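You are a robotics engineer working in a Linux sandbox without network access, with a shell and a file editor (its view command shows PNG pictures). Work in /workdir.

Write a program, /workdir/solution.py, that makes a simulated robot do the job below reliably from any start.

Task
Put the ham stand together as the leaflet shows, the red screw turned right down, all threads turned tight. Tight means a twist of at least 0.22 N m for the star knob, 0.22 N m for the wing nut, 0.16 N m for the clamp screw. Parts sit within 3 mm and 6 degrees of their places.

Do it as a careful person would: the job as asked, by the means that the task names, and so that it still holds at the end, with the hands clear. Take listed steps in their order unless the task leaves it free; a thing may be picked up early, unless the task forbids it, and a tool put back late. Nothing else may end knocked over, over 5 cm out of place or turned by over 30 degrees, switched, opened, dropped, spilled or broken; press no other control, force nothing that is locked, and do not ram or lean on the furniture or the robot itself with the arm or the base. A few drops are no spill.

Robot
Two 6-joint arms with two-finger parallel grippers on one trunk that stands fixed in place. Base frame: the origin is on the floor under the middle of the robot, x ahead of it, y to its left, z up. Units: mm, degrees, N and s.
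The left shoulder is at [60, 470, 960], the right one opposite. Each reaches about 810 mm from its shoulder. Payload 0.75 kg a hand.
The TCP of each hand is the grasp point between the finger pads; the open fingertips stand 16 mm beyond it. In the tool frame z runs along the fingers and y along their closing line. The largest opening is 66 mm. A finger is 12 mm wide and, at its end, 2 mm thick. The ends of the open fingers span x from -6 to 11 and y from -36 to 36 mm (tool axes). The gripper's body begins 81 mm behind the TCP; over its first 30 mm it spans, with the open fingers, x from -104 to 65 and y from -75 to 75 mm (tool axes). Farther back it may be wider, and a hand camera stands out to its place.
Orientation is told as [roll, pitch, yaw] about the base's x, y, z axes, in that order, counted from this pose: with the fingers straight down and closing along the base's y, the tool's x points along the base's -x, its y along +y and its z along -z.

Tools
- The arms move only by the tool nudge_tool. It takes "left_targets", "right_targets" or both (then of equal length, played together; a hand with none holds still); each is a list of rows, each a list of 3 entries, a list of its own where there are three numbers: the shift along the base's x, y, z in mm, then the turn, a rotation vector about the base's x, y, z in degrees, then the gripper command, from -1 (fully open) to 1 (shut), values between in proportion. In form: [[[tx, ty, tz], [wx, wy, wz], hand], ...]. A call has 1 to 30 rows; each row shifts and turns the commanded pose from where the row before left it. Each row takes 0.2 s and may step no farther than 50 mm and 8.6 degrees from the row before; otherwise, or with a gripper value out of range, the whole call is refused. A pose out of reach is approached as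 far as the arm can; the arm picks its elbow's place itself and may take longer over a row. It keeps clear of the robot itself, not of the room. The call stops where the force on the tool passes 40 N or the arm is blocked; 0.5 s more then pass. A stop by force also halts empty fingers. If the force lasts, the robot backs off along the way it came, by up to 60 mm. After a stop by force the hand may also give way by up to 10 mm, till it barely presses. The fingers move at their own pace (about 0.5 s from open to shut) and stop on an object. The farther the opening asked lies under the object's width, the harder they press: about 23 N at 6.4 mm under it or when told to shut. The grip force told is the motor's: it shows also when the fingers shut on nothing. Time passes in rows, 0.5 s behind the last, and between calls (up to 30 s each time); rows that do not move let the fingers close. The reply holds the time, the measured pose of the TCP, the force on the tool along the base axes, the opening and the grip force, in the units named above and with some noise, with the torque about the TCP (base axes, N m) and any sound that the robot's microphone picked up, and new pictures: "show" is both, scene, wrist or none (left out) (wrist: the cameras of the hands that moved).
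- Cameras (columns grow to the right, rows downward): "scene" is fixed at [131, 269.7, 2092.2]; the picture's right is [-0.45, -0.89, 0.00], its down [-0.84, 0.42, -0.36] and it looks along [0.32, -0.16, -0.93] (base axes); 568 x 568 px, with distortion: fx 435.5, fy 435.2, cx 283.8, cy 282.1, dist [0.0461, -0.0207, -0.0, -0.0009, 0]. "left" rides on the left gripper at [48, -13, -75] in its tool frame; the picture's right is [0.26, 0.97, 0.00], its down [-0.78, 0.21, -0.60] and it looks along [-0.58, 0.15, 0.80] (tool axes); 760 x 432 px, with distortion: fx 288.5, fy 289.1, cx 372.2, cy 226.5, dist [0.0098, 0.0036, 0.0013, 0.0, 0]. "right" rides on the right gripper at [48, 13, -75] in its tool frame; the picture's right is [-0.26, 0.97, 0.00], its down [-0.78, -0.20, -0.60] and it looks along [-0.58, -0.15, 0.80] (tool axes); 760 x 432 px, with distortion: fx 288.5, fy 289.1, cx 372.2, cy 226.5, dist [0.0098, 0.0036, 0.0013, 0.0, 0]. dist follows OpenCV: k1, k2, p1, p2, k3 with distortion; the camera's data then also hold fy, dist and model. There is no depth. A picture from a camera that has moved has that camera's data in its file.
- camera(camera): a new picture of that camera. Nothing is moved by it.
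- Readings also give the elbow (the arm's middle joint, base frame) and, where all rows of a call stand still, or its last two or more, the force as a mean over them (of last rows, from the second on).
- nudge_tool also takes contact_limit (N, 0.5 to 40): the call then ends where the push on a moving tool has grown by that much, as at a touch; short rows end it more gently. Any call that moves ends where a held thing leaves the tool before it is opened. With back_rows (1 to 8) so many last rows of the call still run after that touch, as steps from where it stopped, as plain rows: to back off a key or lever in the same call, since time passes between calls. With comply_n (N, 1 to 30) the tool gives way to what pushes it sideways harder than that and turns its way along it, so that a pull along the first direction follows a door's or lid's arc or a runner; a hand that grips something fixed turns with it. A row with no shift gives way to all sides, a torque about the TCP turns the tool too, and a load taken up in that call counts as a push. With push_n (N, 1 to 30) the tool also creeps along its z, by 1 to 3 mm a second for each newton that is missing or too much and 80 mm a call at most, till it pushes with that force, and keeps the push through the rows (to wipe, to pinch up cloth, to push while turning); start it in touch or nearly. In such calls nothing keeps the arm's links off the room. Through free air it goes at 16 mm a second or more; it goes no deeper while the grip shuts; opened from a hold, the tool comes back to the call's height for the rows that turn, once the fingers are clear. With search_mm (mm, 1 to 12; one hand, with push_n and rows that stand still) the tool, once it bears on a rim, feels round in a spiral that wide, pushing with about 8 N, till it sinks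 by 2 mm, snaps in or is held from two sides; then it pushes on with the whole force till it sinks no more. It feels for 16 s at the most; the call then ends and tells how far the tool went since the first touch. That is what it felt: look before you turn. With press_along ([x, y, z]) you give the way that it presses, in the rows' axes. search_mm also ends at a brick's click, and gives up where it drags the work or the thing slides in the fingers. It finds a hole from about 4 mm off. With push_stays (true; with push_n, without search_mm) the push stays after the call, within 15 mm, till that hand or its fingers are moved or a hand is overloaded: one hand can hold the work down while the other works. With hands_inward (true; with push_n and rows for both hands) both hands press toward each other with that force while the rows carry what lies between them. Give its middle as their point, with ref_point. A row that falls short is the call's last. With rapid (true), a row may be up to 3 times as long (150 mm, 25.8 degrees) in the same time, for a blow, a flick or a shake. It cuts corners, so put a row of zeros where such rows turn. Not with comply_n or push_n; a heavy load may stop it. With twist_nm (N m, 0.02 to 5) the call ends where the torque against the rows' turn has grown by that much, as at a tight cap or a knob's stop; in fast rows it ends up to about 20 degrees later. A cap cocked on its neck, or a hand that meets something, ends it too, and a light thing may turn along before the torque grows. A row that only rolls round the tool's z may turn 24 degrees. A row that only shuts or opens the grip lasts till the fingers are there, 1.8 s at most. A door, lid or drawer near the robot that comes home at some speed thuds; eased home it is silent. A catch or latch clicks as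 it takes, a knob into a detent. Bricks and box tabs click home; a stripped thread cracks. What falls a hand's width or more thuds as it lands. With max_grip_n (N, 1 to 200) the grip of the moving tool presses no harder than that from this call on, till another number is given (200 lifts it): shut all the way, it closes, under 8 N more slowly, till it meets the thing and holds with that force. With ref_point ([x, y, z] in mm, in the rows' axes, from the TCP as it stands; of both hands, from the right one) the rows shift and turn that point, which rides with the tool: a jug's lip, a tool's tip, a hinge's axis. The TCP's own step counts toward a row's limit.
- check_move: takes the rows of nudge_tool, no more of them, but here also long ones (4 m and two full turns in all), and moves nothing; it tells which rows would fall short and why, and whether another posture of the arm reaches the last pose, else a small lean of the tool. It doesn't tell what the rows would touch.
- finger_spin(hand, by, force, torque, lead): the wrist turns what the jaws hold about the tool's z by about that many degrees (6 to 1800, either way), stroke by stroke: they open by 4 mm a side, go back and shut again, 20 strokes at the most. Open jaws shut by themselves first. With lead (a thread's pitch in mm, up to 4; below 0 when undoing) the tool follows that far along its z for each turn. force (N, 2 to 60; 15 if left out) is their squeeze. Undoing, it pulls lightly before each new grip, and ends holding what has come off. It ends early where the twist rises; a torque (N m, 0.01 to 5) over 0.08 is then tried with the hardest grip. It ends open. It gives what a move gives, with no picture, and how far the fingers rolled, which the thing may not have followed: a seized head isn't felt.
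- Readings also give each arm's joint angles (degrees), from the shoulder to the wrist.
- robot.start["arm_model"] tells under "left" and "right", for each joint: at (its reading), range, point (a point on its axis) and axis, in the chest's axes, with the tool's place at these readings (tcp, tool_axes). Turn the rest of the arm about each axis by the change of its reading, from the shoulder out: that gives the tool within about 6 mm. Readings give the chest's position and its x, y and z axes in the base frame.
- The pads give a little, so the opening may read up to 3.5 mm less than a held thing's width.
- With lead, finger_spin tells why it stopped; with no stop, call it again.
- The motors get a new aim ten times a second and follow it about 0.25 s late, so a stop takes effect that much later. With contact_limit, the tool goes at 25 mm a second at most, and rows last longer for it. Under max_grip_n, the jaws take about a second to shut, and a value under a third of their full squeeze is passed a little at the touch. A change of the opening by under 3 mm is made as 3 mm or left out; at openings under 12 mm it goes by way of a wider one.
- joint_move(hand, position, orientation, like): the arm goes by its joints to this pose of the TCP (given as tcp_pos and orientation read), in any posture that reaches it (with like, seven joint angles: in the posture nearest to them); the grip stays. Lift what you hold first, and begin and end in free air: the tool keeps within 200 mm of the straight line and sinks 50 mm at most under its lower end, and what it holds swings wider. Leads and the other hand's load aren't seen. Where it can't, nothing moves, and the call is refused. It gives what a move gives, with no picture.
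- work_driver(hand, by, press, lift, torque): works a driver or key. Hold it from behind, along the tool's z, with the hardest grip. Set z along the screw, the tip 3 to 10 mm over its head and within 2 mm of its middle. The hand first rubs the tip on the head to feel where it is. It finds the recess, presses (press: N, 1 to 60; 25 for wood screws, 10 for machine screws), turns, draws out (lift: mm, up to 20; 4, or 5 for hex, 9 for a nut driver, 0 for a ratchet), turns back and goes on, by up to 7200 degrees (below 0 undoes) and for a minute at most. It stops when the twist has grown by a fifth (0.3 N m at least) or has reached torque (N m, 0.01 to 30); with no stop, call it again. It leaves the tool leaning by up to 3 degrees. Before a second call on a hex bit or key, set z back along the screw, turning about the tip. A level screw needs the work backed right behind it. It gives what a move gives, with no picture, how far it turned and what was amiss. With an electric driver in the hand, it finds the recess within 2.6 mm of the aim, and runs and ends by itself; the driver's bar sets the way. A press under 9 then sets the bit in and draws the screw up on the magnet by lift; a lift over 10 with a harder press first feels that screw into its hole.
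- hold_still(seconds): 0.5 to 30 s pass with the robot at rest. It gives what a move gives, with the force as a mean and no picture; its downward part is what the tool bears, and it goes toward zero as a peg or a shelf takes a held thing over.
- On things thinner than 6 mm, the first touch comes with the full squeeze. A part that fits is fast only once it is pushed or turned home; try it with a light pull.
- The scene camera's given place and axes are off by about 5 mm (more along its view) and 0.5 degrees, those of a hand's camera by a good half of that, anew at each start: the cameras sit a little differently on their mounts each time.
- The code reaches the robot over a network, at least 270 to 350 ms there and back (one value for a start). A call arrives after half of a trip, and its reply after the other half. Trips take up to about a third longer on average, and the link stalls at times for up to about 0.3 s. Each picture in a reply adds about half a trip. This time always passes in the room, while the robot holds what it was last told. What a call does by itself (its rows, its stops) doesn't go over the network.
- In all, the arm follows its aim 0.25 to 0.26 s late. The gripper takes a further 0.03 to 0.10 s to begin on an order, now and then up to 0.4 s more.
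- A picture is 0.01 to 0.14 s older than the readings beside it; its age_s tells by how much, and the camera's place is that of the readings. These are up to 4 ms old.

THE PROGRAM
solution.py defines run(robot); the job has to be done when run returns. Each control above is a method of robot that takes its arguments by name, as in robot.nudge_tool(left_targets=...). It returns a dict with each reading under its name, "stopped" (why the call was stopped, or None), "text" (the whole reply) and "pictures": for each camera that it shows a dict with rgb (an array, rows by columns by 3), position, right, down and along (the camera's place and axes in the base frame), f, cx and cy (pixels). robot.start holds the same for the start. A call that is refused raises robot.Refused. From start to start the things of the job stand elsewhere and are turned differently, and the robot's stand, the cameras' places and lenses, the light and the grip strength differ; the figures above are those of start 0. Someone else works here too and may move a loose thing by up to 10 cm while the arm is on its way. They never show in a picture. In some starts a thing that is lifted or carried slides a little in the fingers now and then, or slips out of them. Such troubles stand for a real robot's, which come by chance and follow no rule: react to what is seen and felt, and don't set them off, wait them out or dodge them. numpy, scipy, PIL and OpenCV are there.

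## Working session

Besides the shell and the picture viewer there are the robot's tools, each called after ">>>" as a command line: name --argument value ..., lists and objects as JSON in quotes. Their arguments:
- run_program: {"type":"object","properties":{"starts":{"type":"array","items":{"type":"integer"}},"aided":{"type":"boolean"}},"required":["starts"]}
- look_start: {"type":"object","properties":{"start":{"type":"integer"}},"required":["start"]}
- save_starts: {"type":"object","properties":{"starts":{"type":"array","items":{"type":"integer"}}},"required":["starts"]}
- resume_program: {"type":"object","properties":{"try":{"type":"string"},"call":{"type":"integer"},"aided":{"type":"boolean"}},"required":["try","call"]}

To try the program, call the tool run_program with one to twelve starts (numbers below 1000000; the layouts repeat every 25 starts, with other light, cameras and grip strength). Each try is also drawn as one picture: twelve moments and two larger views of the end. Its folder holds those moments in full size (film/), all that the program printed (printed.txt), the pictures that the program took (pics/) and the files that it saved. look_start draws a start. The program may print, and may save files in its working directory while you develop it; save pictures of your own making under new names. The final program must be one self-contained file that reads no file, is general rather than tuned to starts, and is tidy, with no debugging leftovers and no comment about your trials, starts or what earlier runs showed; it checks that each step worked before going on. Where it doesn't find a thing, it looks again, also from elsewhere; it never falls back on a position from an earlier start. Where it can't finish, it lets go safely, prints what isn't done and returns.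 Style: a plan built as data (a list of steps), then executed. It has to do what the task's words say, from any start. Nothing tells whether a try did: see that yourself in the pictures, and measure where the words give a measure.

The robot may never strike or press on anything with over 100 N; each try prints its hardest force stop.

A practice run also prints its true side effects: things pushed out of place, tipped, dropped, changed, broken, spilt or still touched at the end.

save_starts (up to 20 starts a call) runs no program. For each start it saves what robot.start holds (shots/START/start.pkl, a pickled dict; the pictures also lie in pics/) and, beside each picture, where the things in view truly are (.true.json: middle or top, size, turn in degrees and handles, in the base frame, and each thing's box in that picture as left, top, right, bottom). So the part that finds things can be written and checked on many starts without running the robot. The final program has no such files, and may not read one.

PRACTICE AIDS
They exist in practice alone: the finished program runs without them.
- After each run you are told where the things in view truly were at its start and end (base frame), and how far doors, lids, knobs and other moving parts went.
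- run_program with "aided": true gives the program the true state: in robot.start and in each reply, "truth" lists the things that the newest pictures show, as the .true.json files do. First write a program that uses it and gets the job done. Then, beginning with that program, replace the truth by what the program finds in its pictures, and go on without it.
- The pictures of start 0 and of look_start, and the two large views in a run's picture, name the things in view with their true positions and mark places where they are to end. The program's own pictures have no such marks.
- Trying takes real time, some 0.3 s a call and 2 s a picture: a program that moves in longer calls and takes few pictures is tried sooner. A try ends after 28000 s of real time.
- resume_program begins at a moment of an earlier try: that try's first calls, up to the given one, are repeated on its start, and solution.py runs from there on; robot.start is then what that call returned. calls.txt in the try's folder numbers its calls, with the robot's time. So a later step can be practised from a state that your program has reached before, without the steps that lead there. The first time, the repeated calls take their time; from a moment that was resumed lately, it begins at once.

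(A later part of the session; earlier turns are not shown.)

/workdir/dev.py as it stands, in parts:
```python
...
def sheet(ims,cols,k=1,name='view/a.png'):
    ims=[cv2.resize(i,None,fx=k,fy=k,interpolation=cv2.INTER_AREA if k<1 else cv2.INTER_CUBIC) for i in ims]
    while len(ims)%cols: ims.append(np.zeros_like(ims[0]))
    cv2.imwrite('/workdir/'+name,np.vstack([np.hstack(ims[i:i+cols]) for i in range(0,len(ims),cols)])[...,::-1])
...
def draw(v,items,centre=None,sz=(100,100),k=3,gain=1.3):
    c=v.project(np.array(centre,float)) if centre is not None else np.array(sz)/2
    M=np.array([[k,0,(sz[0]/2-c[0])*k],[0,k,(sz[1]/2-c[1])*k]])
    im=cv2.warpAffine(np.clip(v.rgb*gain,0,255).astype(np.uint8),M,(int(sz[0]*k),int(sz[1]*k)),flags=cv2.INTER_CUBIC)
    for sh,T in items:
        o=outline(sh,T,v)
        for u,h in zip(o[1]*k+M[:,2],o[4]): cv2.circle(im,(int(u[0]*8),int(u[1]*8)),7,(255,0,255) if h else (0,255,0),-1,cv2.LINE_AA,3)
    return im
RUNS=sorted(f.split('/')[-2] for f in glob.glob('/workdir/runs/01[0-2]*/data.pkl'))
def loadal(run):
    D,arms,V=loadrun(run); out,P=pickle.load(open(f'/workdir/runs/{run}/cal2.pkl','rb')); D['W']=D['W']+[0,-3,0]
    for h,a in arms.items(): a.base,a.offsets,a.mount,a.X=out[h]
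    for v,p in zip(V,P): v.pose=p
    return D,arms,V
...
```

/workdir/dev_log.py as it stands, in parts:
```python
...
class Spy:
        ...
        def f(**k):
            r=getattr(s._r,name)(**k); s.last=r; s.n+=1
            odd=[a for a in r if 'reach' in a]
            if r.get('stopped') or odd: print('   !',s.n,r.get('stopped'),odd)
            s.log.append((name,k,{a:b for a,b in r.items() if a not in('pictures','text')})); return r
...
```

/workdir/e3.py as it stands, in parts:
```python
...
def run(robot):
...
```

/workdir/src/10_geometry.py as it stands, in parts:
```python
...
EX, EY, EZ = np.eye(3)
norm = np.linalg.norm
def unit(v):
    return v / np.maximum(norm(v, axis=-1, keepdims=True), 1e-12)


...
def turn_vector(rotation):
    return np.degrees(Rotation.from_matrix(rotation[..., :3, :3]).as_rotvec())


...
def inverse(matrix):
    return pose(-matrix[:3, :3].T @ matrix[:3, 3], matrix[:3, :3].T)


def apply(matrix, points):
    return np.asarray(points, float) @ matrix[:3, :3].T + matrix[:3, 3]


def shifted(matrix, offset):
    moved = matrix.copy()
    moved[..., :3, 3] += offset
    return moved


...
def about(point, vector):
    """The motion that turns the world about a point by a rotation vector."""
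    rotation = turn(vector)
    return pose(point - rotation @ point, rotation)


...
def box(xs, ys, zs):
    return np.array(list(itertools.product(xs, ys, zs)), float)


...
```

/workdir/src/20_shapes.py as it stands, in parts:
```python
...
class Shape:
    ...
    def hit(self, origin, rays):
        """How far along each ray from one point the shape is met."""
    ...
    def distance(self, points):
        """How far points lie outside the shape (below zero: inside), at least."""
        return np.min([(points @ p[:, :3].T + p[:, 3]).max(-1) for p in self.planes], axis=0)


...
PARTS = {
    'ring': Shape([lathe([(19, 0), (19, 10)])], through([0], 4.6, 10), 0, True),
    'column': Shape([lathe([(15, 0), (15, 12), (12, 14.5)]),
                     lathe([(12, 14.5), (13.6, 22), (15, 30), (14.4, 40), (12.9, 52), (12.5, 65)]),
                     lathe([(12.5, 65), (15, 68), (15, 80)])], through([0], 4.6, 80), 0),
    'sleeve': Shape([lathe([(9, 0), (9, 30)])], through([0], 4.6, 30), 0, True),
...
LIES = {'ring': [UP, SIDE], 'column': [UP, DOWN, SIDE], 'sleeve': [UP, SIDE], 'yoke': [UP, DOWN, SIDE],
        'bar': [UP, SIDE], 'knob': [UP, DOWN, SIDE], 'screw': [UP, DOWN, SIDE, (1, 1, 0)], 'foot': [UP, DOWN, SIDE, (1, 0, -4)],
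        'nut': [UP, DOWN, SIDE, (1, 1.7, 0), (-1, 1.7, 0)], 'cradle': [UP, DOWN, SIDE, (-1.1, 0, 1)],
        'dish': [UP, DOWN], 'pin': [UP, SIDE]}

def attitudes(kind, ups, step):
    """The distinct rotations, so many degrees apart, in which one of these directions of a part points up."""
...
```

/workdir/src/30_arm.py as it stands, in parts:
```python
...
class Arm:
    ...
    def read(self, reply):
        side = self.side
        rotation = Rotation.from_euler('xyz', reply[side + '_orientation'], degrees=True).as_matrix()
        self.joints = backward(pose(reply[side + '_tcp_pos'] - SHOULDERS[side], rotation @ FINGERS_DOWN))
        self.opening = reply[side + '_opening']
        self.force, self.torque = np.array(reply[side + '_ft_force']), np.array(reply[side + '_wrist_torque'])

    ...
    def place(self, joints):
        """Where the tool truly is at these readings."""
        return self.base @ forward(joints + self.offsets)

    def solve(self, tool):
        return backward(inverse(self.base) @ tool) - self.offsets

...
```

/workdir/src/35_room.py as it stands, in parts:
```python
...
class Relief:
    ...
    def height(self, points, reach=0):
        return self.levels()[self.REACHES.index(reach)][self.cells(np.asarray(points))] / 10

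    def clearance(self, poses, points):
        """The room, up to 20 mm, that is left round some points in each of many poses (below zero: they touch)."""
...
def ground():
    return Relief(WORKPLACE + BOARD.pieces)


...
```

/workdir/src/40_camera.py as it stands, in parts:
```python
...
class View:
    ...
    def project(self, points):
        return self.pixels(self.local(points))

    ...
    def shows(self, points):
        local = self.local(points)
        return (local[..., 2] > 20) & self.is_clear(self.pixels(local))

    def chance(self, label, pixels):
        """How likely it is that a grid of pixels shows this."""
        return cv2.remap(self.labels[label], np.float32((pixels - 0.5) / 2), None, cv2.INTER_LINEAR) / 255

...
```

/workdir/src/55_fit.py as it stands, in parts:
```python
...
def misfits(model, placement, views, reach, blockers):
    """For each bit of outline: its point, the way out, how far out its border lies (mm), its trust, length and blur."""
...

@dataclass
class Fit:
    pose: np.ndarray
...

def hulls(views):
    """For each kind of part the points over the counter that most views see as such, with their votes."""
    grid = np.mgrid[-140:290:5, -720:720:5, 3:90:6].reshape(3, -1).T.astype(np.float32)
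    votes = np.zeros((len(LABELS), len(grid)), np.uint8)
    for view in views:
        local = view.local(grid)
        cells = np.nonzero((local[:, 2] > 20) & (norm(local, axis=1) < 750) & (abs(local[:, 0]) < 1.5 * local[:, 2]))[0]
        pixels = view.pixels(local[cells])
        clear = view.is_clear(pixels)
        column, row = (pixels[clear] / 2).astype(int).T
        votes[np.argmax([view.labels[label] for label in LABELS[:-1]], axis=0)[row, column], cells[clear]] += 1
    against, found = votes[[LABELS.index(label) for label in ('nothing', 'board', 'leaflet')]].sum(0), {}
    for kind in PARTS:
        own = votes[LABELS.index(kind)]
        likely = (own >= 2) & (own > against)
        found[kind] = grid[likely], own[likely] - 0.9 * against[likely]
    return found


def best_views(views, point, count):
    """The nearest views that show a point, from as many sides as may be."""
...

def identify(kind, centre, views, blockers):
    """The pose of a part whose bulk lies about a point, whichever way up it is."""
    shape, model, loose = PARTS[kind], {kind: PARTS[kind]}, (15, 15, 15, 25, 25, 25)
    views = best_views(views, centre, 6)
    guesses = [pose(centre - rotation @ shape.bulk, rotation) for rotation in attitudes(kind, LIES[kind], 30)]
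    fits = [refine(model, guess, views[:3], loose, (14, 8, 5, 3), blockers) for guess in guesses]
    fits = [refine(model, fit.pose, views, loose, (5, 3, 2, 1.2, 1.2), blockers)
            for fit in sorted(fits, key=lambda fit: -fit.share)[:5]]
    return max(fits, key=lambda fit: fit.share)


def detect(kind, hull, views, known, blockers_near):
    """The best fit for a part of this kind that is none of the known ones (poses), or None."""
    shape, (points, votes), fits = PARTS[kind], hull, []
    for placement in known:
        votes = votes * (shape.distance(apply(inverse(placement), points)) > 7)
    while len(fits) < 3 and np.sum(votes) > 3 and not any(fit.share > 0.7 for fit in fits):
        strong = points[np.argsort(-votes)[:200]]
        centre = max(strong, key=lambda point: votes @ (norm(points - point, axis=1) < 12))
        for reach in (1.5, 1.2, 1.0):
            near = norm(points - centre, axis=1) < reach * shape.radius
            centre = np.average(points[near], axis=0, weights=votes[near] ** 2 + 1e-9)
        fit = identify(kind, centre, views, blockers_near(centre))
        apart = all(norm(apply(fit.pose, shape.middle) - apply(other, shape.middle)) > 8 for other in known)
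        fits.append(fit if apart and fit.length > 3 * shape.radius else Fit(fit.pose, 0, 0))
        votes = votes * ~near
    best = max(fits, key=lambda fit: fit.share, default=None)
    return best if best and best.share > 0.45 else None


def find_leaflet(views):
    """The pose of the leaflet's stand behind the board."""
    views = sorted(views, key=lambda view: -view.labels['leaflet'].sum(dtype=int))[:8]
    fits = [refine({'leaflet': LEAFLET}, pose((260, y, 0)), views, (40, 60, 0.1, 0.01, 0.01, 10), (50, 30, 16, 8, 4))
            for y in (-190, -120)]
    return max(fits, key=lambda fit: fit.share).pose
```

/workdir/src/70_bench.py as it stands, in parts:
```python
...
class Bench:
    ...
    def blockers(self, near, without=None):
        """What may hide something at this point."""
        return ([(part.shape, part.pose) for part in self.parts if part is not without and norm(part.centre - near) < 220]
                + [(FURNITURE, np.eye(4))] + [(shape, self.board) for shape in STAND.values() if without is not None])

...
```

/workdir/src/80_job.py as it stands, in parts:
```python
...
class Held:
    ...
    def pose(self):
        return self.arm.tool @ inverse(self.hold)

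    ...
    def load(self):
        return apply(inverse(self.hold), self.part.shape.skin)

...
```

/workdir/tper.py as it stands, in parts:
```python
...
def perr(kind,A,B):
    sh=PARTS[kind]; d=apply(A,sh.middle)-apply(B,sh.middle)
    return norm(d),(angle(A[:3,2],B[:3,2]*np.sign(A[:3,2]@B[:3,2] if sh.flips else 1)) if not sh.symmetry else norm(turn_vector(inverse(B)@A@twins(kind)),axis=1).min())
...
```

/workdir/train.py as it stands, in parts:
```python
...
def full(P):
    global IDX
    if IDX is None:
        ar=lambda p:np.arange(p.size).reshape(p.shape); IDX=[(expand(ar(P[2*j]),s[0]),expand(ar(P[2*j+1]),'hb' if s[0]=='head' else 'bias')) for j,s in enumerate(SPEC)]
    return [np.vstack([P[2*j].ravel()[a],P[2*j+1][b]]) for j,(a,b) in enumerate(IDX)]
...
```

```bash
cd /workdir && cat dev.py dev_log.py tper.py build.py tplan.py label.py
```

```text
import glob,sys
for f in sorted(glob.glob('/workdir/src/*.py'))+['/workdir/dev_log.py']: exec(compile(open(f).read(),f,'exec'))
class Fake:
    def __init__(s,start): s.start=start
def loadrun(run):
    D=pickle.load(open(f'/workdir/runs/{run}/data.pkl','rb')); arms={h:Arm(Fake(D['start']),h) for h in SHOULDERS}; V=[]
    for a in arms.values(): a.base=shifted(a.base,-D['W'])
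    for s in D['shots']:
        p=dict(s['pic'],rgb=cv2.imread(f'/workdir/runs/{run}/'+s['file'])[...,::-1].copy())
        if s['side']=='scene': v=View(p); v.pose=shifted(v.pose,-D['W'])
        else: a=arms[s['side']]; a.opening=s['opening']; v=View(p,a,s['joints'])
        v.shot=s; V.append(v)
    return D,arms,V
def sheet(ims,cols,k=1,name='view/a.png'):
    ims=[cv2.resize(i,None,fx=k,fy=k,interpolation=cv2.INTER_AREA if k<1 else cv2.INTER_CUBIC) for i in ims]
    while len(ims)%cols: ims.append(np.zeros_like(ims[0]))
    cv2.imwrite('/workdir/'+name,np.vstack([np.hstack(ims[i:i+cols]) for i in range(0,len(ims),cols)])[...,::-1])
def loadcal(run):
    D,arms,V=loadrun(run); out,P=pickle.load(open(f'/workdir/runs/{run}/cal.pkl','rb'))
    for h,a in arms.items(): a.base,a.offsets,a.mount,a.X=out[h]
    for v,p in zip(V,P): v.pose=p
    return D,arms,V
def rect(v,o,u,w,W,H,k=4,gain=1.2,grid=10):
    a,b=np.meshgrid((np.arange(int(W*k))+.5)/k-W/2,H/2-(np.arange(int(H*k))+.5)/k)
    uv=v.project(np.array(o)+a[...,None]*np.array(u)+b[...,None]*np.array(w)).astype('f')
    im=cv2.remap(v.rgb,uv[...,0],uv[...,1],cv2.INTER_CUBIC); im=(255*np.clip(im/255*gain,0,1)**.8).astype(np.uint8); ov=im.copy()
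    for t in range(-900,901,grid) if grid else []:
        X_=int((t+W/2)*k); Y_=int((H/2-t)*k); col=(255,0,0) if t==0 else (0,255,255)
        cv2.line(ov,(X_,0),(X_,im.shape[0]),col,1); cv2.line(ov,(0,Y_),(im.shape[1],Y_),col,1)
    return cv2.addWeighted(im,.75,ov,.25,0)
def grad_border(view,kind,uv,n,is_rim,rg):
    rg=round(float(np.median(rg))*4)/4
    if not hasattr(view,'soft'): view.soft=cv2.GaussianBlur(np.sqrt(view.rgb.astype('f')/255),(0,0),.7)
    d=np.arange(-rg-1,rg+1.01,.25); Q=uv[:,None]+n[:,None]*d[:,None]; tt=np.c_[-n[:,1],n[:,0]][:,None]
    prof=np.mean([cv2.remap(view.soft,(Q+tt*k)[...,0].astype('f'),(Q+tt*k)[...,1].astype('f'),cv2.INTER_CUBIC) for k in (-1.5,0,1.5)],0)
    g=np.linalg.norm(prof[:,4:]-prof[:,:-4],axis=2); d=d[2:-2]; j=(g*np.exp(-.5*(d/rg)**2)).argmax(1); r=np.arange(len(j))
    for _ in range(4): j=np.clip(j,1,len(d)-2); j=j+np.stack([g[r,j-1],g[r,j],g[r,j+1]]).argmax(0)-1
    return d[j],np.minimum(g[r,j]/.05,1)*(j>0)*(j<len(d)-1)
def draw(v,items,centre=None,sz=(100,100),k=3,gain=1.3):
    c=v.project(np.array(centre,float)) if centre is not None else np.array(sz)/2
    M=np.array([[k,0,(sz[0]/2-c[0])*k],[0,k,(sz[1]/2-c[1])*k]])
    im=cv2.warpAffine(np.clip(v.rgb*gain,0,255).astype(np.uint8),M,(int(sz[0]*k),int(sz[1]*k)),flags=cv2.INTER_CUBIC)
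    for sh,T in items:
        o=outline(sh,T,v)
        for u,h in zip(o[1]*k+M[:,2],o[4]): cv2.circle(im,(int(u[0]*8),int(u[1]*8)),7,(255,0,255) if h else (0,255,0),-1,cv2.LINE_AA,3)
    return im
RUNS=sorted(f.split('/')[-2] for f in glob.glob('/workdir/runs/01[0-2]*/data.pkl'))
def loadal(run):
    D,arms,V=loadrun(run); out,P=pickle.load(open(f'/workdir/runs/{run}/cal2.pkl','rb')); D['W']=D['W']+[0,-3,0]
    for h,a in arms.items(): a.base,a.offsets,a.mount,a.X=out[h]
    for v,p in zip(V,P): v.pose=p
    return D,arms,V
def truth_poses(t,W):
    sh=PARTS[KIND[t['name']]]; c=np.array(t['centre'])-W; sz=np.array(t['size']); H=t['foot_top_z'][1]-t['foot_top_z'][0]
    if t['tilt']==0: Rs=[turn([0,0,t['yaw']])]
    else:
        a=np.radians(np.arange(0,360,1.)); tl=np.radians(t['tilt']); up=np.c_[np.sin(tl)*np.cos(a),np.sin(tl)*np.sin(a),np.cos(tl)+0*a]
        Rs=[]; ok=abs(abs(up)@sz-H); good=np.nonzero(ok<max(1.2,ok.min()+.3))[0]; keep=[]
        for i in sorted(good,key=lambda i:ok[i]):
            if all(angle(up[i],up[j])>5 for j in keep): keep.append(i)
        for u in up[keep]: Rs.append(Rotation.from_euler('xyz',[np.arctan2(u[1],u[2]),-np.arcsin(u[0]),np.radians(t['yaw'])]).as_matrix())
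    return [pose(c-R@sh.middle,R) for R in Rs]

import pickle,time,json,os
np.set_printoptions(suppress=True,linewidth=200,precision=2)
class Spy:
    """records what the robot is told and answers"""
    def __init__(s,robot): s._r=robot; s.start=robot.start; s.Refused=robot.Refused; s.log=[]; s.last=robot.start; s.n=0
    def __getattr__(s,name):
        def f(**k):
            r=getattr(s._r,name)(**k); s.last=r; s.n+=1
            odd=[a for a in r if 'reach' in a]
            if r.get('stopped') or odd: print('   !',s.n,r.get('stopped'),odd)
            s.log.append((name,k,{a:b for a,b in r.items() if a not in('pictures','text')})); return r
        return f
def layout_of(start):
    """board centre in the base frame, from the aided truth"""
    for s in range(25):
        T=json.load(open(f'/workdir/shots/{s}/pics/000_scene.true.json'))['things']
        if sum(any(norm(np.subtract(t['centre'],u['centre']))<3 for u in start['truth']) for t in T)>9: return s,np.r_[np.array(json.load(open('/workdir/boards.json'))[str(s)])+[2,-2],900]
KIND={'column foot ring':'ring','turned column':'column','spacer sleeve':'sleeve','steady pin':'pin','notched yoke':'yoke','clamp bar':'bar','cradle foot':'foot','ham cradle':'cradle','drip dish':'dish','star knob':'knob','wing nut':'nut','clamp screw':'screw'}
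from dev import *
cv2.setNumThreads(1)
def perr(kind,A,B):
    sh=PARTS[kind]; d=apply(A,sh.middle)-apply(B,sh.middle)
    return norm(d),(angle(A[:3,2],B[:3,2]*np.sign(A[:3,2]@B[:3,2] if sh.flips else 1)) if not sh.symmetry else norm(turn_vector(inverse(B)@A@twins(kind)),axis=1).min())
if __name__=='__main__':
  for run in [r for r in RUNS if r[-2:] in sys.argv[1].split(',') or sys.argv[1]=='all']:
    D,arms,V=loadal(run); P=pickle.load(open(f'runs/{run}/parts1.pkl','rb')); TL=pickle.load(open(f'runs/{run}/leaf2.pkl','rb'))
    S=[v for v in V if v.shot['kind']=='survey']; t=time.time(); [v.labels for v in S]; t1=time.time()-t
    b=Bench(Fake(D['start'])); b.arms=list(arms.values()); o=[]
    for a in b.arms:
        own=[v for v in S if v.arm is a]; c=board_centre(own,np.array([20,-15,0.]),60); f=refine(STAND,pose(c),own,(9,9,.3,.03,.03,2),(10,6,3,2,1.2,1.2)); o+=[c[:2],f.pose[:3,3],turn_vector(f.pose)[2].round(2),round(f.share,2)]
    t=time.time(); L=find_leaflet(S); print(run,'net %.1fs'%t1,*o,'leaf',(L-TL)[:2,3].round(),'%.1fs'%(time.time()-t))
    t=time.time(); b.spot(KIT,S); o=[]
    for q in b.parts:
        C=[p for p in P if p['kind']==q.kind]; e=min([perr(q.kind,q.pose,p['pose']) for p in C],default=(99,99)); f=refine({q.kind:q.shape},q.pose,best_views(S,q.centre,6),[.01]*6,(1.2,),b.blockers(q.centre,q))
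        o.append('%s %.1f/%.0f/%.2f'%(q.kind,*e,f.share)+(str(q.centre.round()) if e[0]>5 else ''))
    print('  ',', '.join(o),'MISSING',[k for k in KIT if sum(p.kind==k for p in b.parts)<KIT[k]],'%.0fs'%(time.time()-t),flush=True)
import sys,glob
fs=[f for a in sys.argv[1:] for f in sorted(glob.glob(a))]
open('solution.py','w').write(''.join(open(f).read() for f in fs)); print(fs)
from dev import *
only=sys.argv[2].split(',') if len(sys.argv)>2 else list(PARTS)
def att(T): 
    return 'U' if T[2,2]>.97 else 'D' if T[2,2]<-.97 else 'S'
for run in [r for r in RUNS if r[-2:] in sys.argv[1].split(',') or sys.argv[1]=='all']:
    D,arms,V=loadal(run); del V; P=pickle.load(open(f'runs/{run}/parts1.pkl','rb')); TL=pickle.load(open(f'runs/{run}/leaf2.pkl','rb')); TL=pose(TL[:3,3]*(1,1,0),turn([0,0,turn_vector(TL)[2]]))
    if run.endswith('38'): P.remove([p for p in P if p['kind']=='yoke'][0])
    for p in P: p['done']=False
    out=[]; t=time.time(); R=lambda W:Room([apply(TL,LEAFLET_STAND)]+POSTS.pieces+[apply(o['pose'],x) for o in P if o is not W for x in PARTS[o['kind']].pieces])
    for st in PLAN:
        C=[p for p in P if p['kind']==st.kind and not p['done']]
        if not C: continue
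        p=C[0]
        if st.kind in only:
            room=R(p); pl=Planner(list(arms.values()),room,st,st.seat); T=p['pose']; chain=''; first=None
            for n in range(6):
                k=pl.pick(T); first=first or k.cost
                if not np.isfinite(k.cost): chain+=' NOPICK(%.0f)'%pl.table(T,pick_risk,pl.twins).min(); break
                skew=norm(turn_vector(pl.twins@k.grasp.hold@inverse(inverse(squared(st.kind,T))@k.tool)),axis=1).min()
                d=pl.drop(k.arm,k.grasp.hold,k.grasp.pinch,True); chain+=' %s%d%s'%(k.arm.side[0],[i for i,x in enumerate(PINCHES[st.kind]) if x is k.grasp.pinch][0],'~%.0f'%skew if skew>9 else 'n' if k.opening<k.grasp.pinch.opening else '')
                if not np.isfinite(d.cost): chain+=' NODROP'; break
                if d.is_seat: break
                T=d.pose; chain+='>%s(%d,%d)'%(att(T),*apply(T,PARTS[st.kind].middle)[:2])
            if first>11 or n: out.append(f"{st.kind}{'^%d'%p['truth']['tilt'] if p['truth']['tilt'] else ''}:{first:.0f}{chain};")
        p['pose']=st.seat; p['done']=True
    print(run[-2:],D['W'][:2].astype(int),' '.join(out),'%.0fs'%(time.time()-t),flush=True)
from dev import *
KINDS=['']+list(PARTS)+['board','post','leaflet']
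FENCE=Shape(FITTINGS[-4:]); BLOCK=[(Shape([p]),np.eye(4)) for p in WORKPLACE+FITTINGS[:-4]]; VAGUE=[(Shape([p]),np.eye(4)) for p in CLUTTER[3:]]
def cast(v,R,sh,T):
    """depth image of a shape, in its bounding window"""
    d=np.full(R.shape[:2],np.inf,'f'); back=inverse(T); eye=apply(back,v.pose[:3,3])
    for piece,pl in zip(sh.pieces,sh.planes):
        loc=v.local(apply(T,piece))
        if loc[:,2].max()<5: continue
        x0,y0,x1,y1=0,0,*v.size
        if loc[:,2].min()>5: u=v.pixels(loc); m=3+np.ptp(u,axis=0).max()*.02; x0,y0=np.clip(u.min(0)-m,0,v.size).astype(int); x1,y1=np.clip(u.max(0)+m,0,v.size).astype(int)
        if x1<=x0 or y1<=y0: continue
        r=(R[y0:y1,x0:x1].reshape(-1,3)@back[:3,:3].T.astype('f')).T; en=np.zeros(r.shape[1],'f'); lv=np.full(r.shape[1],np.inf,'f')
        for p in pl.astype('f'):
            s=p[:3]@r; h=np.float32(p[:3]@eye+p[3])
            with np.errstate(all='ignore'): t=-h/s
            if h>0: en=np.maximum(en,np.where(s<0,t,np.inf))
            else: lv=np.minimum(lv,np.where(s>0,t,np.inf))
        np.minimum(d[y0:y1,x0:x1],np.where(en<lv,en,np.inf).reshape(y1-y0,x1-x0),out=d[y0:y1,x0:x1])
    return d
def render(v,things,unsure=(),lost=None):
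    """label image: class | 16*hole ; 64 = ignore ; 128 = finger.  things: (kind, shape, pose)"""
    gy,gx=np.mgrid[:v.size[1],:v.size[0]]; R=v.rays(np.c_[gx.ravel(),gy.ravel()]).reshape(gx.shape+(3,)).astype('f')
    depth=np.full(gx.shape,np.inf,'f'); L=np.zeros(gx.shape,np.uint8); eye=v.pose[:3,3]
    for sh,T in BLOCK: depth=np.minimum(depth,cast(v,R,sh,T)+1.5)
    for k,sh,T in list(things)+[('board',BOARD,np.eye(4)),('board',FENCE,np.eye(4)),('post',POSTS,np.eye(4))]:
        d=cast(v,R,sh,T); m=d<depth
        if not m.any(): continue
        depth[m]=d[m]; L[m]=KINDS.index(k); back=inverse(T); e=apply(back,eye)
        if sh.mouths:
            ii=np.nonzero(m); X=e+(R[ii]@back[:3,:3].T)*d[ii][:,None]
            for rim,f in sh.mouths:
                if (e-rim.mean(0))@f<=0: continue
                c=np.nonzero((abs(X[:,2]-rim[0,2])<.05)&(X[:,:2]>rim.min(0)[:2]).all(1)&(X[:,:2]<rim.max(0)[:2]).all(1))[0]
                if len(rim)>4: c=c[norm(X[c,:2]-rim.mean(0)[:2],axis=1)<np.ptp(rim[:,0])/2]
                L[ii[0][c],ii[1][c]]|=16
    for sh,T in VAGUE: L[(cast(v,R,sh,T)<depth-12)&(L>0)&(L!=15)]|=64
    for sh,T in unsure: L[(cast(v,R,sh,T)<depth+1)&(L!=15)]|=64
    if lost is not None:
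        G=eye+R*((15-eye[2])/np.minimum(R[...,2:],-1e-6)); L[(L==0)&(G[...,:2]>lost[0]).all(-1)&(G[...,:2]<lost[1]).all(-1)]|=64
    L[v.covered>0]=128
    return L
COL=np.array([(0,0,0),(0,255,255),(255,128,0),(128,255,128),(255,255,0),(0,128,255),(255,0,255),(255,0,0),(0,255,0),(255,255,255),(128,0,255),(0,128,128),(255,128,128),(128,96,0),(128,200,255),(90,90,60)],np.uint8)
def show(rgb,L):
    c=COL[L&15].copy(); c[(L&16)>0]//=3; c[(L&64)>0]=(70,0,0); c[L==128]=(0,0,90); return cv2.addWeighted(rgb,.5,c,.6,0)
def save(name,v,L):
    os.makedirs('/workdir/data',exist_ok=True); cv2.imwrite(f'/workdir/data/{name}.jpg',v.rgb,[cv2.IMWRITE_JPEG_QUALITY,96]); cv2.imwrite(f'/workdir/data/{name}.png',L)
if __name__=='__main__':
    ims=[]
    for run in RUNS[int(sys.argv[1])::2]:
        D,arms,V=loadal(run); P=pickle.load(open(f'runs/{run}/parts1.pkl','rb')); TL=pickle.load(open(f'runs/{run}/leaf2.pkl','rb'))
        n={k:sum(p['kind']==k for p in P) for k in PARTS}; moved={'36':'knob','38':'yoke'}.get(run[-2:])
        th=[(p['kind'],PARTS[p['kind']],p['pose']) for p in P]+[('leaflet',LEAFLET,TL)]
        un=[(Shape([LEAFLET_STAND]),TL)]+[(Shape([box(*zip(sh.low-3,sh.high+3))]),T) for k,sh,T in th if k==moved]
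        for i,v in enumerate(V):
            if not v.arm: continue
            L=render(v,th,un,((-150,-660),(280,-50)) if n['screw']<1 or n['nut']<2 else None); save(f'{run}_{i:03d}',v,L)
            if i%9==5 and len(ims)<12: ims.append(show(v.rgb,L))
    if sys.argv[1]=='0': sheet(ims,3,.66)
```

```bash
cd /workdir && python - <<'E'
import re
s=open('src/55_fit.py').read()
a=s.index('@dataclass\nclass Fit:'); b=s.index('def hulls(')
s=s[:a]+'''def sinkings(shape, placement):
    """Rows like those of misfits for the corners of a shape that lie under the ground."""
    corners = apply(placement, shape.corners)
    depth = ground().height(corners[:, None] + box((-3, 3), (-3, 3), (0,))).min(1) - corners[:, 2]
    under = depth > 0.2
    return np.array([np.r_[corner, EZ, min(down, 2), 1, 60 / under.sum(), 0.4]
                     for corner, down in zip(corners[under], depth[under])]).reshape(-1, 10)


@dataclass
class Fit:
    pose: np.ndarray
    share: float        # how much of the outline lies on a border in the pictures
    length: float       # mm of outline in sight
    overlap: float = 0  # how far the silhouette and the patch with its label are the same

    @property
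    def score(self):
        return (self.share + 2 * self.overlap) / 3


def refine(model, placement, views, spread, reaches=(8, 4, 2, 1.2, 1.2), blockers=(), axes=np.eye(3), grounded=False):
    """Moves a model (shapes by label) onto the pictures; spread is how far it may shift and turn along the axes."""
    start, shape = placement, next(iter(model.values()))
    prior = block_diag(axes, axes) @ np.diag(np.asarray(spread, float) ** -2) @ block_diag(axes, axes).T
    for reach in reaches:
        seen, centre = misfits(model, placement, views, reach, blockers), apply(placement, shape.middle)
        rows = np.vstack([seen, sinkings(shape, placement)]) if grounded else seen
        slope = np.c_[rows[:, 3:6], np.radians(np.cross(rows[:, :3] - centre, rows[:, 3:6]))]
        offset, trust, length, blur = rows[:, 6:].T
        gone = np.r_[centre - apply(start, shape.middle), turn_vector(placement[:3, :3] @ start[:3, :3].T)]
        step = np.zeros(6)
        for tolerance in (1.5, 0.7, 0.4, 0.3):
            scale = np.maximum(tolerance * reach, 1.5 * blur)
            weight = trust * length / 10 / blur ** 2 / (1 + ((offset - slope @ step) / scale) ** 2)
            step = np.linalg.solve(slope.T @ (slope * weight[:, None]) + prior, slope.T @ (weight * offset) - prior @ gone)
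        placement = shifted(about(centre, step[3:]) @ placement, step[:3])
    fitting, worth = (row[:len(seen)] for row in (trust / (1 + ((offset - slope @ step) / (2.5 * blur)) ** 4), length / blur))
    return Fit(placement, fitting @ worth / (worth.sum() + 1e-9), length[:len(seen)].sum())


def coverage(kind, placements, view, centre, blockers):
    """For poses of a part about a point: the areas in a view where it is and shows, is and fails to show, and shows besides."""
    shape, eye = PARTS[kind], view.pose[:3, 3]
    across = np.linalg.svd((centre - eye)[None])[2][1:]
    grid = centre + 1.3 * shape.radius * np.moveaxis(np.mgrid[-1:1:36j, -1:1:36j], 0, -1).reshape(-1, 2) @ across
    grid = grid[view.shows(grid) & (norm(grid - centre, axis=1) < 1.3 * shape.radius)]
    if not len(grid):
        return np.zeros((len(placements), 3))

    def depths(other, place):
        return other.hit(apply(inverse(place), eye), unit(grid - eye) @ place[:3, :3])

    own, *bare = (view.chance(label, view.project(grid)[None])[0] for label in (kind, 'nothing', 'board', 'leaflet'))
    hidden = np.min([depths(*blocker) for blocker in blockers] + [np.full(len(grid), 1e6)], axis=0)
    claimed = np.any([depths(other, place) < np.inf for other, place in blockers if other is shape], axis=0)
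    covers = np.array([depths(shape, placement) < hidden + 2 for placement in placements])
    return np.c_[covers @ own, covers @ (0.4 * (1 - own) + 0.6 * sum(bare)), ~covers @ (own * ~claimed)]


def judge(kind, fits, views, blockers, centre=None):
    """Some fits of one part, the best first."""
    centre = apply(fits[0].pose, PARTS[kind].middle) if centre is None else centre
    areas = sum(coverage(kind, [fit.pose for fit in fits], view, centre, blockers) for view in views)
    for fit, area in zip(fits, areas):
        fit.overlap = area[0] / (area.sum() + 5)
    return sorted(fits, key=lambda fit: -fit.score)


def presence(kind, placement, view, blockers):
    """How much of what a view should show of a part has its label; 1 if it should show next to nothing."""
    there, missing, _ = coverage(kind, [placement], view, apply(placement, PARTS[kind].middle), blockers)[0]
    return there / (there + missing) if there + missing > 12 else 1.0


'''+s[b:]
a=s.index('def identify('); b=s.index('def find_leaflet(')
s=s[:a]+'''def identify(kind, centre, views, blockers):
    """The pose of a part whose bulk lies about a point, whichever way up it is."""
    shape, model, loose = PARTS[kind], {kind: PARTS[kind]}, (15, 15, 15, 25, 25, 25)
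    views = best_views(views, centre, 6)
    if not views:
        return Fit(pose(centre), 0, 0)
    guesses = [pose(centre - rotation @ shape.bulk, rotation) for rotation in attitudes(kind, LIES[kind], 30)]
    guesses = [shifted(guess, -min(ground().clearance(guess[None], shape.corners)[0], 0) * EZ) for guess in guesses]
    fits = [refine(model, guess, views[:3], loose, (12, 8, 5, 3), blockers, grounded=True) for guess in guesses]
    fits = [refine(model, fit.pose, views, loose, (5, 3, 2, 1.2, 1.2), blockers, grounded=True)
            for fit in judge(kind, fits, views, blockers, centre)[:5]]
    return judge(kind, fits, views, blockers)[0]


def detect(kind, hull, views, known, blockers_near):
    """The best fit for a part of this kind that is none of the known ones (poses), or None."""
    shape, (points, votes), fits = PARTS[kind], hull, []
    for placement in known:
        votes = votes * (shape.distance(apply(inverse(placement), points)) > 7)
    while len(fits) < 3 and np.sum(votes) > 3 and not any(fit.score > 0.7 for fit in fits):
        strong = points[np.argsort(-votes)[:200]]
        centre = max(strong, key=lambda point: votes @ (norm(points - point, axis=1) < 12))
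        for reach in (1.5, 1.2, 1.0):
            near = norm(points - centre, axis=1) < reach * shape.radius
            centre = np.average(points[near], axis=0, weights=votes[near] ** 2 + 1e-9)
        fit = identify(kind, centre, views, blockers_near(centre))
        apart = all(norm(apply(fit.pose, shape.middle) - apply(other, shape.middle)) > 8 for other in known)
        fits.append(fit if apart and fit.length > 3 * shape.radius else Fit(fit.pose, 0, 0))
        votes = votes * ~near
    best = max(fits, key=lambda fit: fit.score, default=None)
    return best if best and best.score > 0.42 else None


'''+s[b:]
open('src/55_fit.py','w').write(s)
s=open('tper.py').read()
s=s.replace("o.append('%s %.1f/%.0f/%.2f'%(q.kind,*e,f.share)+(str(q.centre.round()) if e[0]>5 else ''))","judge(q.kind,[f],best_views(S,q.centre,6),b.blockers(q.centre,q))\n        if e[0]>2.5 or e[1]>8 or f.score<.6: o.append('%s %.1f/%.0f/%.2f/%.2f'%(q.kind,*e,f.share,f.overlap)+(str(q.centre.round()) if e[0]>5 else ''))")
s=s.replace("print(run,'net %.1fs'%t1,*o,'leaf',(L-TL)[:2,3].round(),'%.1fs'%(time.time()-t))","print(run[-2:],end='')")
open('tper.py','w').write(s)
E
export OPENBLAS_NUM_THREADS=1; (python tper.py 25,26,27,28,29,30 > ta.log 2>&1 & python tper.py 40,41,42,43,44,45 > tb.log 2>&1; wait); cat ta.log tb.log
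```

```text
26   dish 3.1/178/0.65/0.76, cradle 2.9/2/0.71/0.81, pin 6.8/2/0.69/0.53[  70. -270.   39.], nut 0.9/5/0.55/0.57, nut 0.8/9/0.44/0.56, ring 1.0/3/0.55/0.60, sleeve 0.8/0/0.61/0.40 MISSING [] 19s
25   dish 4.1/175/0.67/0.85, cradle 0.8/1/0.50/0.64, pin 2.9/4/0.63/0.52, nut 1.5/4/0.64/0.56, nut 1.7/7/0.41/0.50, sleeve 1.5/4/0.56/0.60 MISSING [] 23s
27   cradle 1.6/2/0.51/0.59, pin 2.0/0/0.62/0.54, knob 6.3/10/0.44/0.65[123. 507.  16.], nut 0.6/7/0.43/0.55, sleeve 0.9/0/0.61/0.58 MISSING ['nut'] 23s
28   dish 3.2/178/0.64/0.85, cradle 1.7/1/0.50/0.58, pin 0.6/2/0.64/0.57, nut 3.3/12/0.42/0.15, nut 13.0/11/0.42/0.50[ -93. -441.   27.], ring 0.9/6/0.56/0.61, ring 2.6/27/0.52/0.61, sleeve 2.5/8/0.52/0.41 MISSING [] 21s
29   dish 3.6/180/0.81/0.88, pin 6.2/2/0.62/0.55[  69. -270.   40.], knob 1.1/5/0.36/0.61, nut 0.6/5/0.52/0.53, nut 0.6/9/0.32/0.39, sleeve 0.5/0/0.46/0.40 MISSING [] 21s
30   dish 2.5/179/0.65/0.79, pin 1.0/0/0.59/0.53, pin 0.5/0/0.54/0.50, nut 0.9/3/0.53/0.58, ring 1.0/4/0.46/0.57 MISSING ['nut', 'sleeve'] 20s
40   dish 3.4/4/0.50/0.71, pin 8.2/0/0.65/0.56[  69. -270.   38.], sleeve 0.6/0/0.60/0.57, sleeve 1.5/0/0.60/0.49 MISSING ['nut', 'knob'] 17s
41   dish 3.4/178/0.70/0.74, cradle 1.2/1/0.40/0.66, pin 1.5/3/0.65/0.55, nut 1.1/10/0.48/0.55, nut 0.2/3/0.44/0.42, ring 1.4/12/0.62/0.71 MISSING [] 23s
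42   dish 3.1/179/0.78/0.88, pin 1.3/2/0.57/0.57, nut 0.8/11/0.58/0.70, nut 1.9/12/0.42/0.51, ring 1.8/14/0.66/0.71, ring 0.8/0/0.63/0.58 MISSING [] 22s
43   bar 0.6/9/0.64/0.78, dish 4.6/175/0.69/0.84, pin 3.1/3/0.61/0.55, knob 1.9/2/0.55/0.57, ring 0.8/4/0.39/0.45, sleeve 2.9/6/0.51/0.63 MISSING ['nut', 'sleeve'] 17s
44   dish 4.4/178/0.71/0.85, pin 2.5/2/0.50/0.63, screw 99.0/99/0.70/0.69[ 107. -365.   22.], nut 1.6/2/0.52/0.63, nut 0.9/7/0.43/0.48, sleeve 1.4/6/0.60/0.50 MISSING [] 20s
45   dish 5.2/178/0.70/0.81[ -38. -475.   20.], pin 1.2/0/0.56/0.58, pin 1.1/0/0.56/0.49, ring 3.8/14/0.50/0.59, sleeve 1.6/0/0.64/0.54 MISSING ['nut'] 17s
```

```bash
cd /workdir && sed -i "s/'dish': \[UP, DOWN\], 'pin'/'dish': [UP], 'pin'/" src/20_shapes.py && cat > diag2.py <<'E'
from tper import *
ims=[]
for spec in sys.argv[1:]:
    r,kind=spec.split(':'); run=[x for x in RUNS if x.endswith(r)][0]
    D,arms,V=loadal(run); P=pickle.load(open(f'runs/{run}/parts1.pkl','rb')); S=[v for v in V if v.shot['kind']=='survey']; H=hulls(S)[kind]
    for p in [p for p in P if p['kind']==kind]:
        c=apply(p['pose'],PARTS[kind].bulk); bl=[(PARTS[q['kind']],q['pose']) for q in P if q is not p and norm(q['pose'][:3,3]-c)<200]+[(FURNITURE,np.eye(4))]
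        near=norm(H[0]-c,axis=1)<25; f=identify(kind,c,S,bl); vs=best_views(S,c,6)
        g=refine({kind:PARTS[kind]},p['pose'],vs,[.01]*6,(1.2,),bl); judge(kind,[g],vs,bl)
        print(spec,c.round(),'votes',H[1][near].sum().round(),'of',H[1].sum().round(),'id',np.array(perr(kind,f.pose,p['pose'])),'%.2f %.2f'%(f.share,f.overlap),'true %.2f %.2f'%(g.share,g.overlap),[int(norm(v.pose[:3,3]-c)) for v in vs])
        row=[]
        for v in (vs*6)[:5]:
            im=draw(v,[],c,(50,50),3); u=v.project(c); G=np.stack(np.meshgrid(np.arange(150)/3-25+u[0],np.arange(150)/3-25+u[1]),-1); ch=(v.chance(kind,G)*255).astype(np.uint8)
            row+=[im,np.dstack([ch]*3)]
        ims+=row
sheet(ims,10)
E
rm -f view/*.png; OPENBLAS_NUM_THREADS=1 python diag2.py 27:nut 30:sleeve 40:knob 43:nut
```

```text
27:nut [-121. -194.    9.] votes 0.0 of 339.0 id [ 2.68 44.83] 0.21 0.33 true 0.14 0.31 [329, 446, 549, 416]
27:nut [  21. -405.   16.] votes 297.0 of 339.0 id [0.9  9.84] 0.42 0.55 true 0.38 0.55 [269, 282, 302, 330, 494, 732]
30:sleeve [-125.  436.   15.] votes 175.0 of 1035.0 id [ 4.05 15.84] 0.37 0.24 true 0.27 0.23 [341, 381, 774, 1005, 783, 935]
30:sleeve [132. 484.  15.] votes 722.0 of 1035.0 id [2.13 2.9 ] 0.67 0.66 true 0.60 0.65 [287, 351, 388, 307, 373, 666]
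40:knob [ 46. 578.  14.] votes 8.0 of 348.0 id [ 5.89 25.63] 0.03 0.18 true 0.02 0.22 [272, 376, 280, 336, 546, 422]
40:knob [-89. 594.  13.] votes 233.0 of 348.0 id [1.78 5.94] 0.29 0.35 true 0.23 0.37 [279, 387, 481, 1080, 1148]
43:nut [-105. -144.   17.] votes 121.0 of 183.0 id [ 2.15 33.05] 0.23 0.40 true 0.19 0.40 [329, 404, 447, 500, 522, 653]
43:nut [ 119. -519.   10.] votes 45.0 of 183.0 id [ 1.92 10.11] 0.26 0.24 true 0.22 0.25 [287, 356, 406, 340, 534, 856]
```

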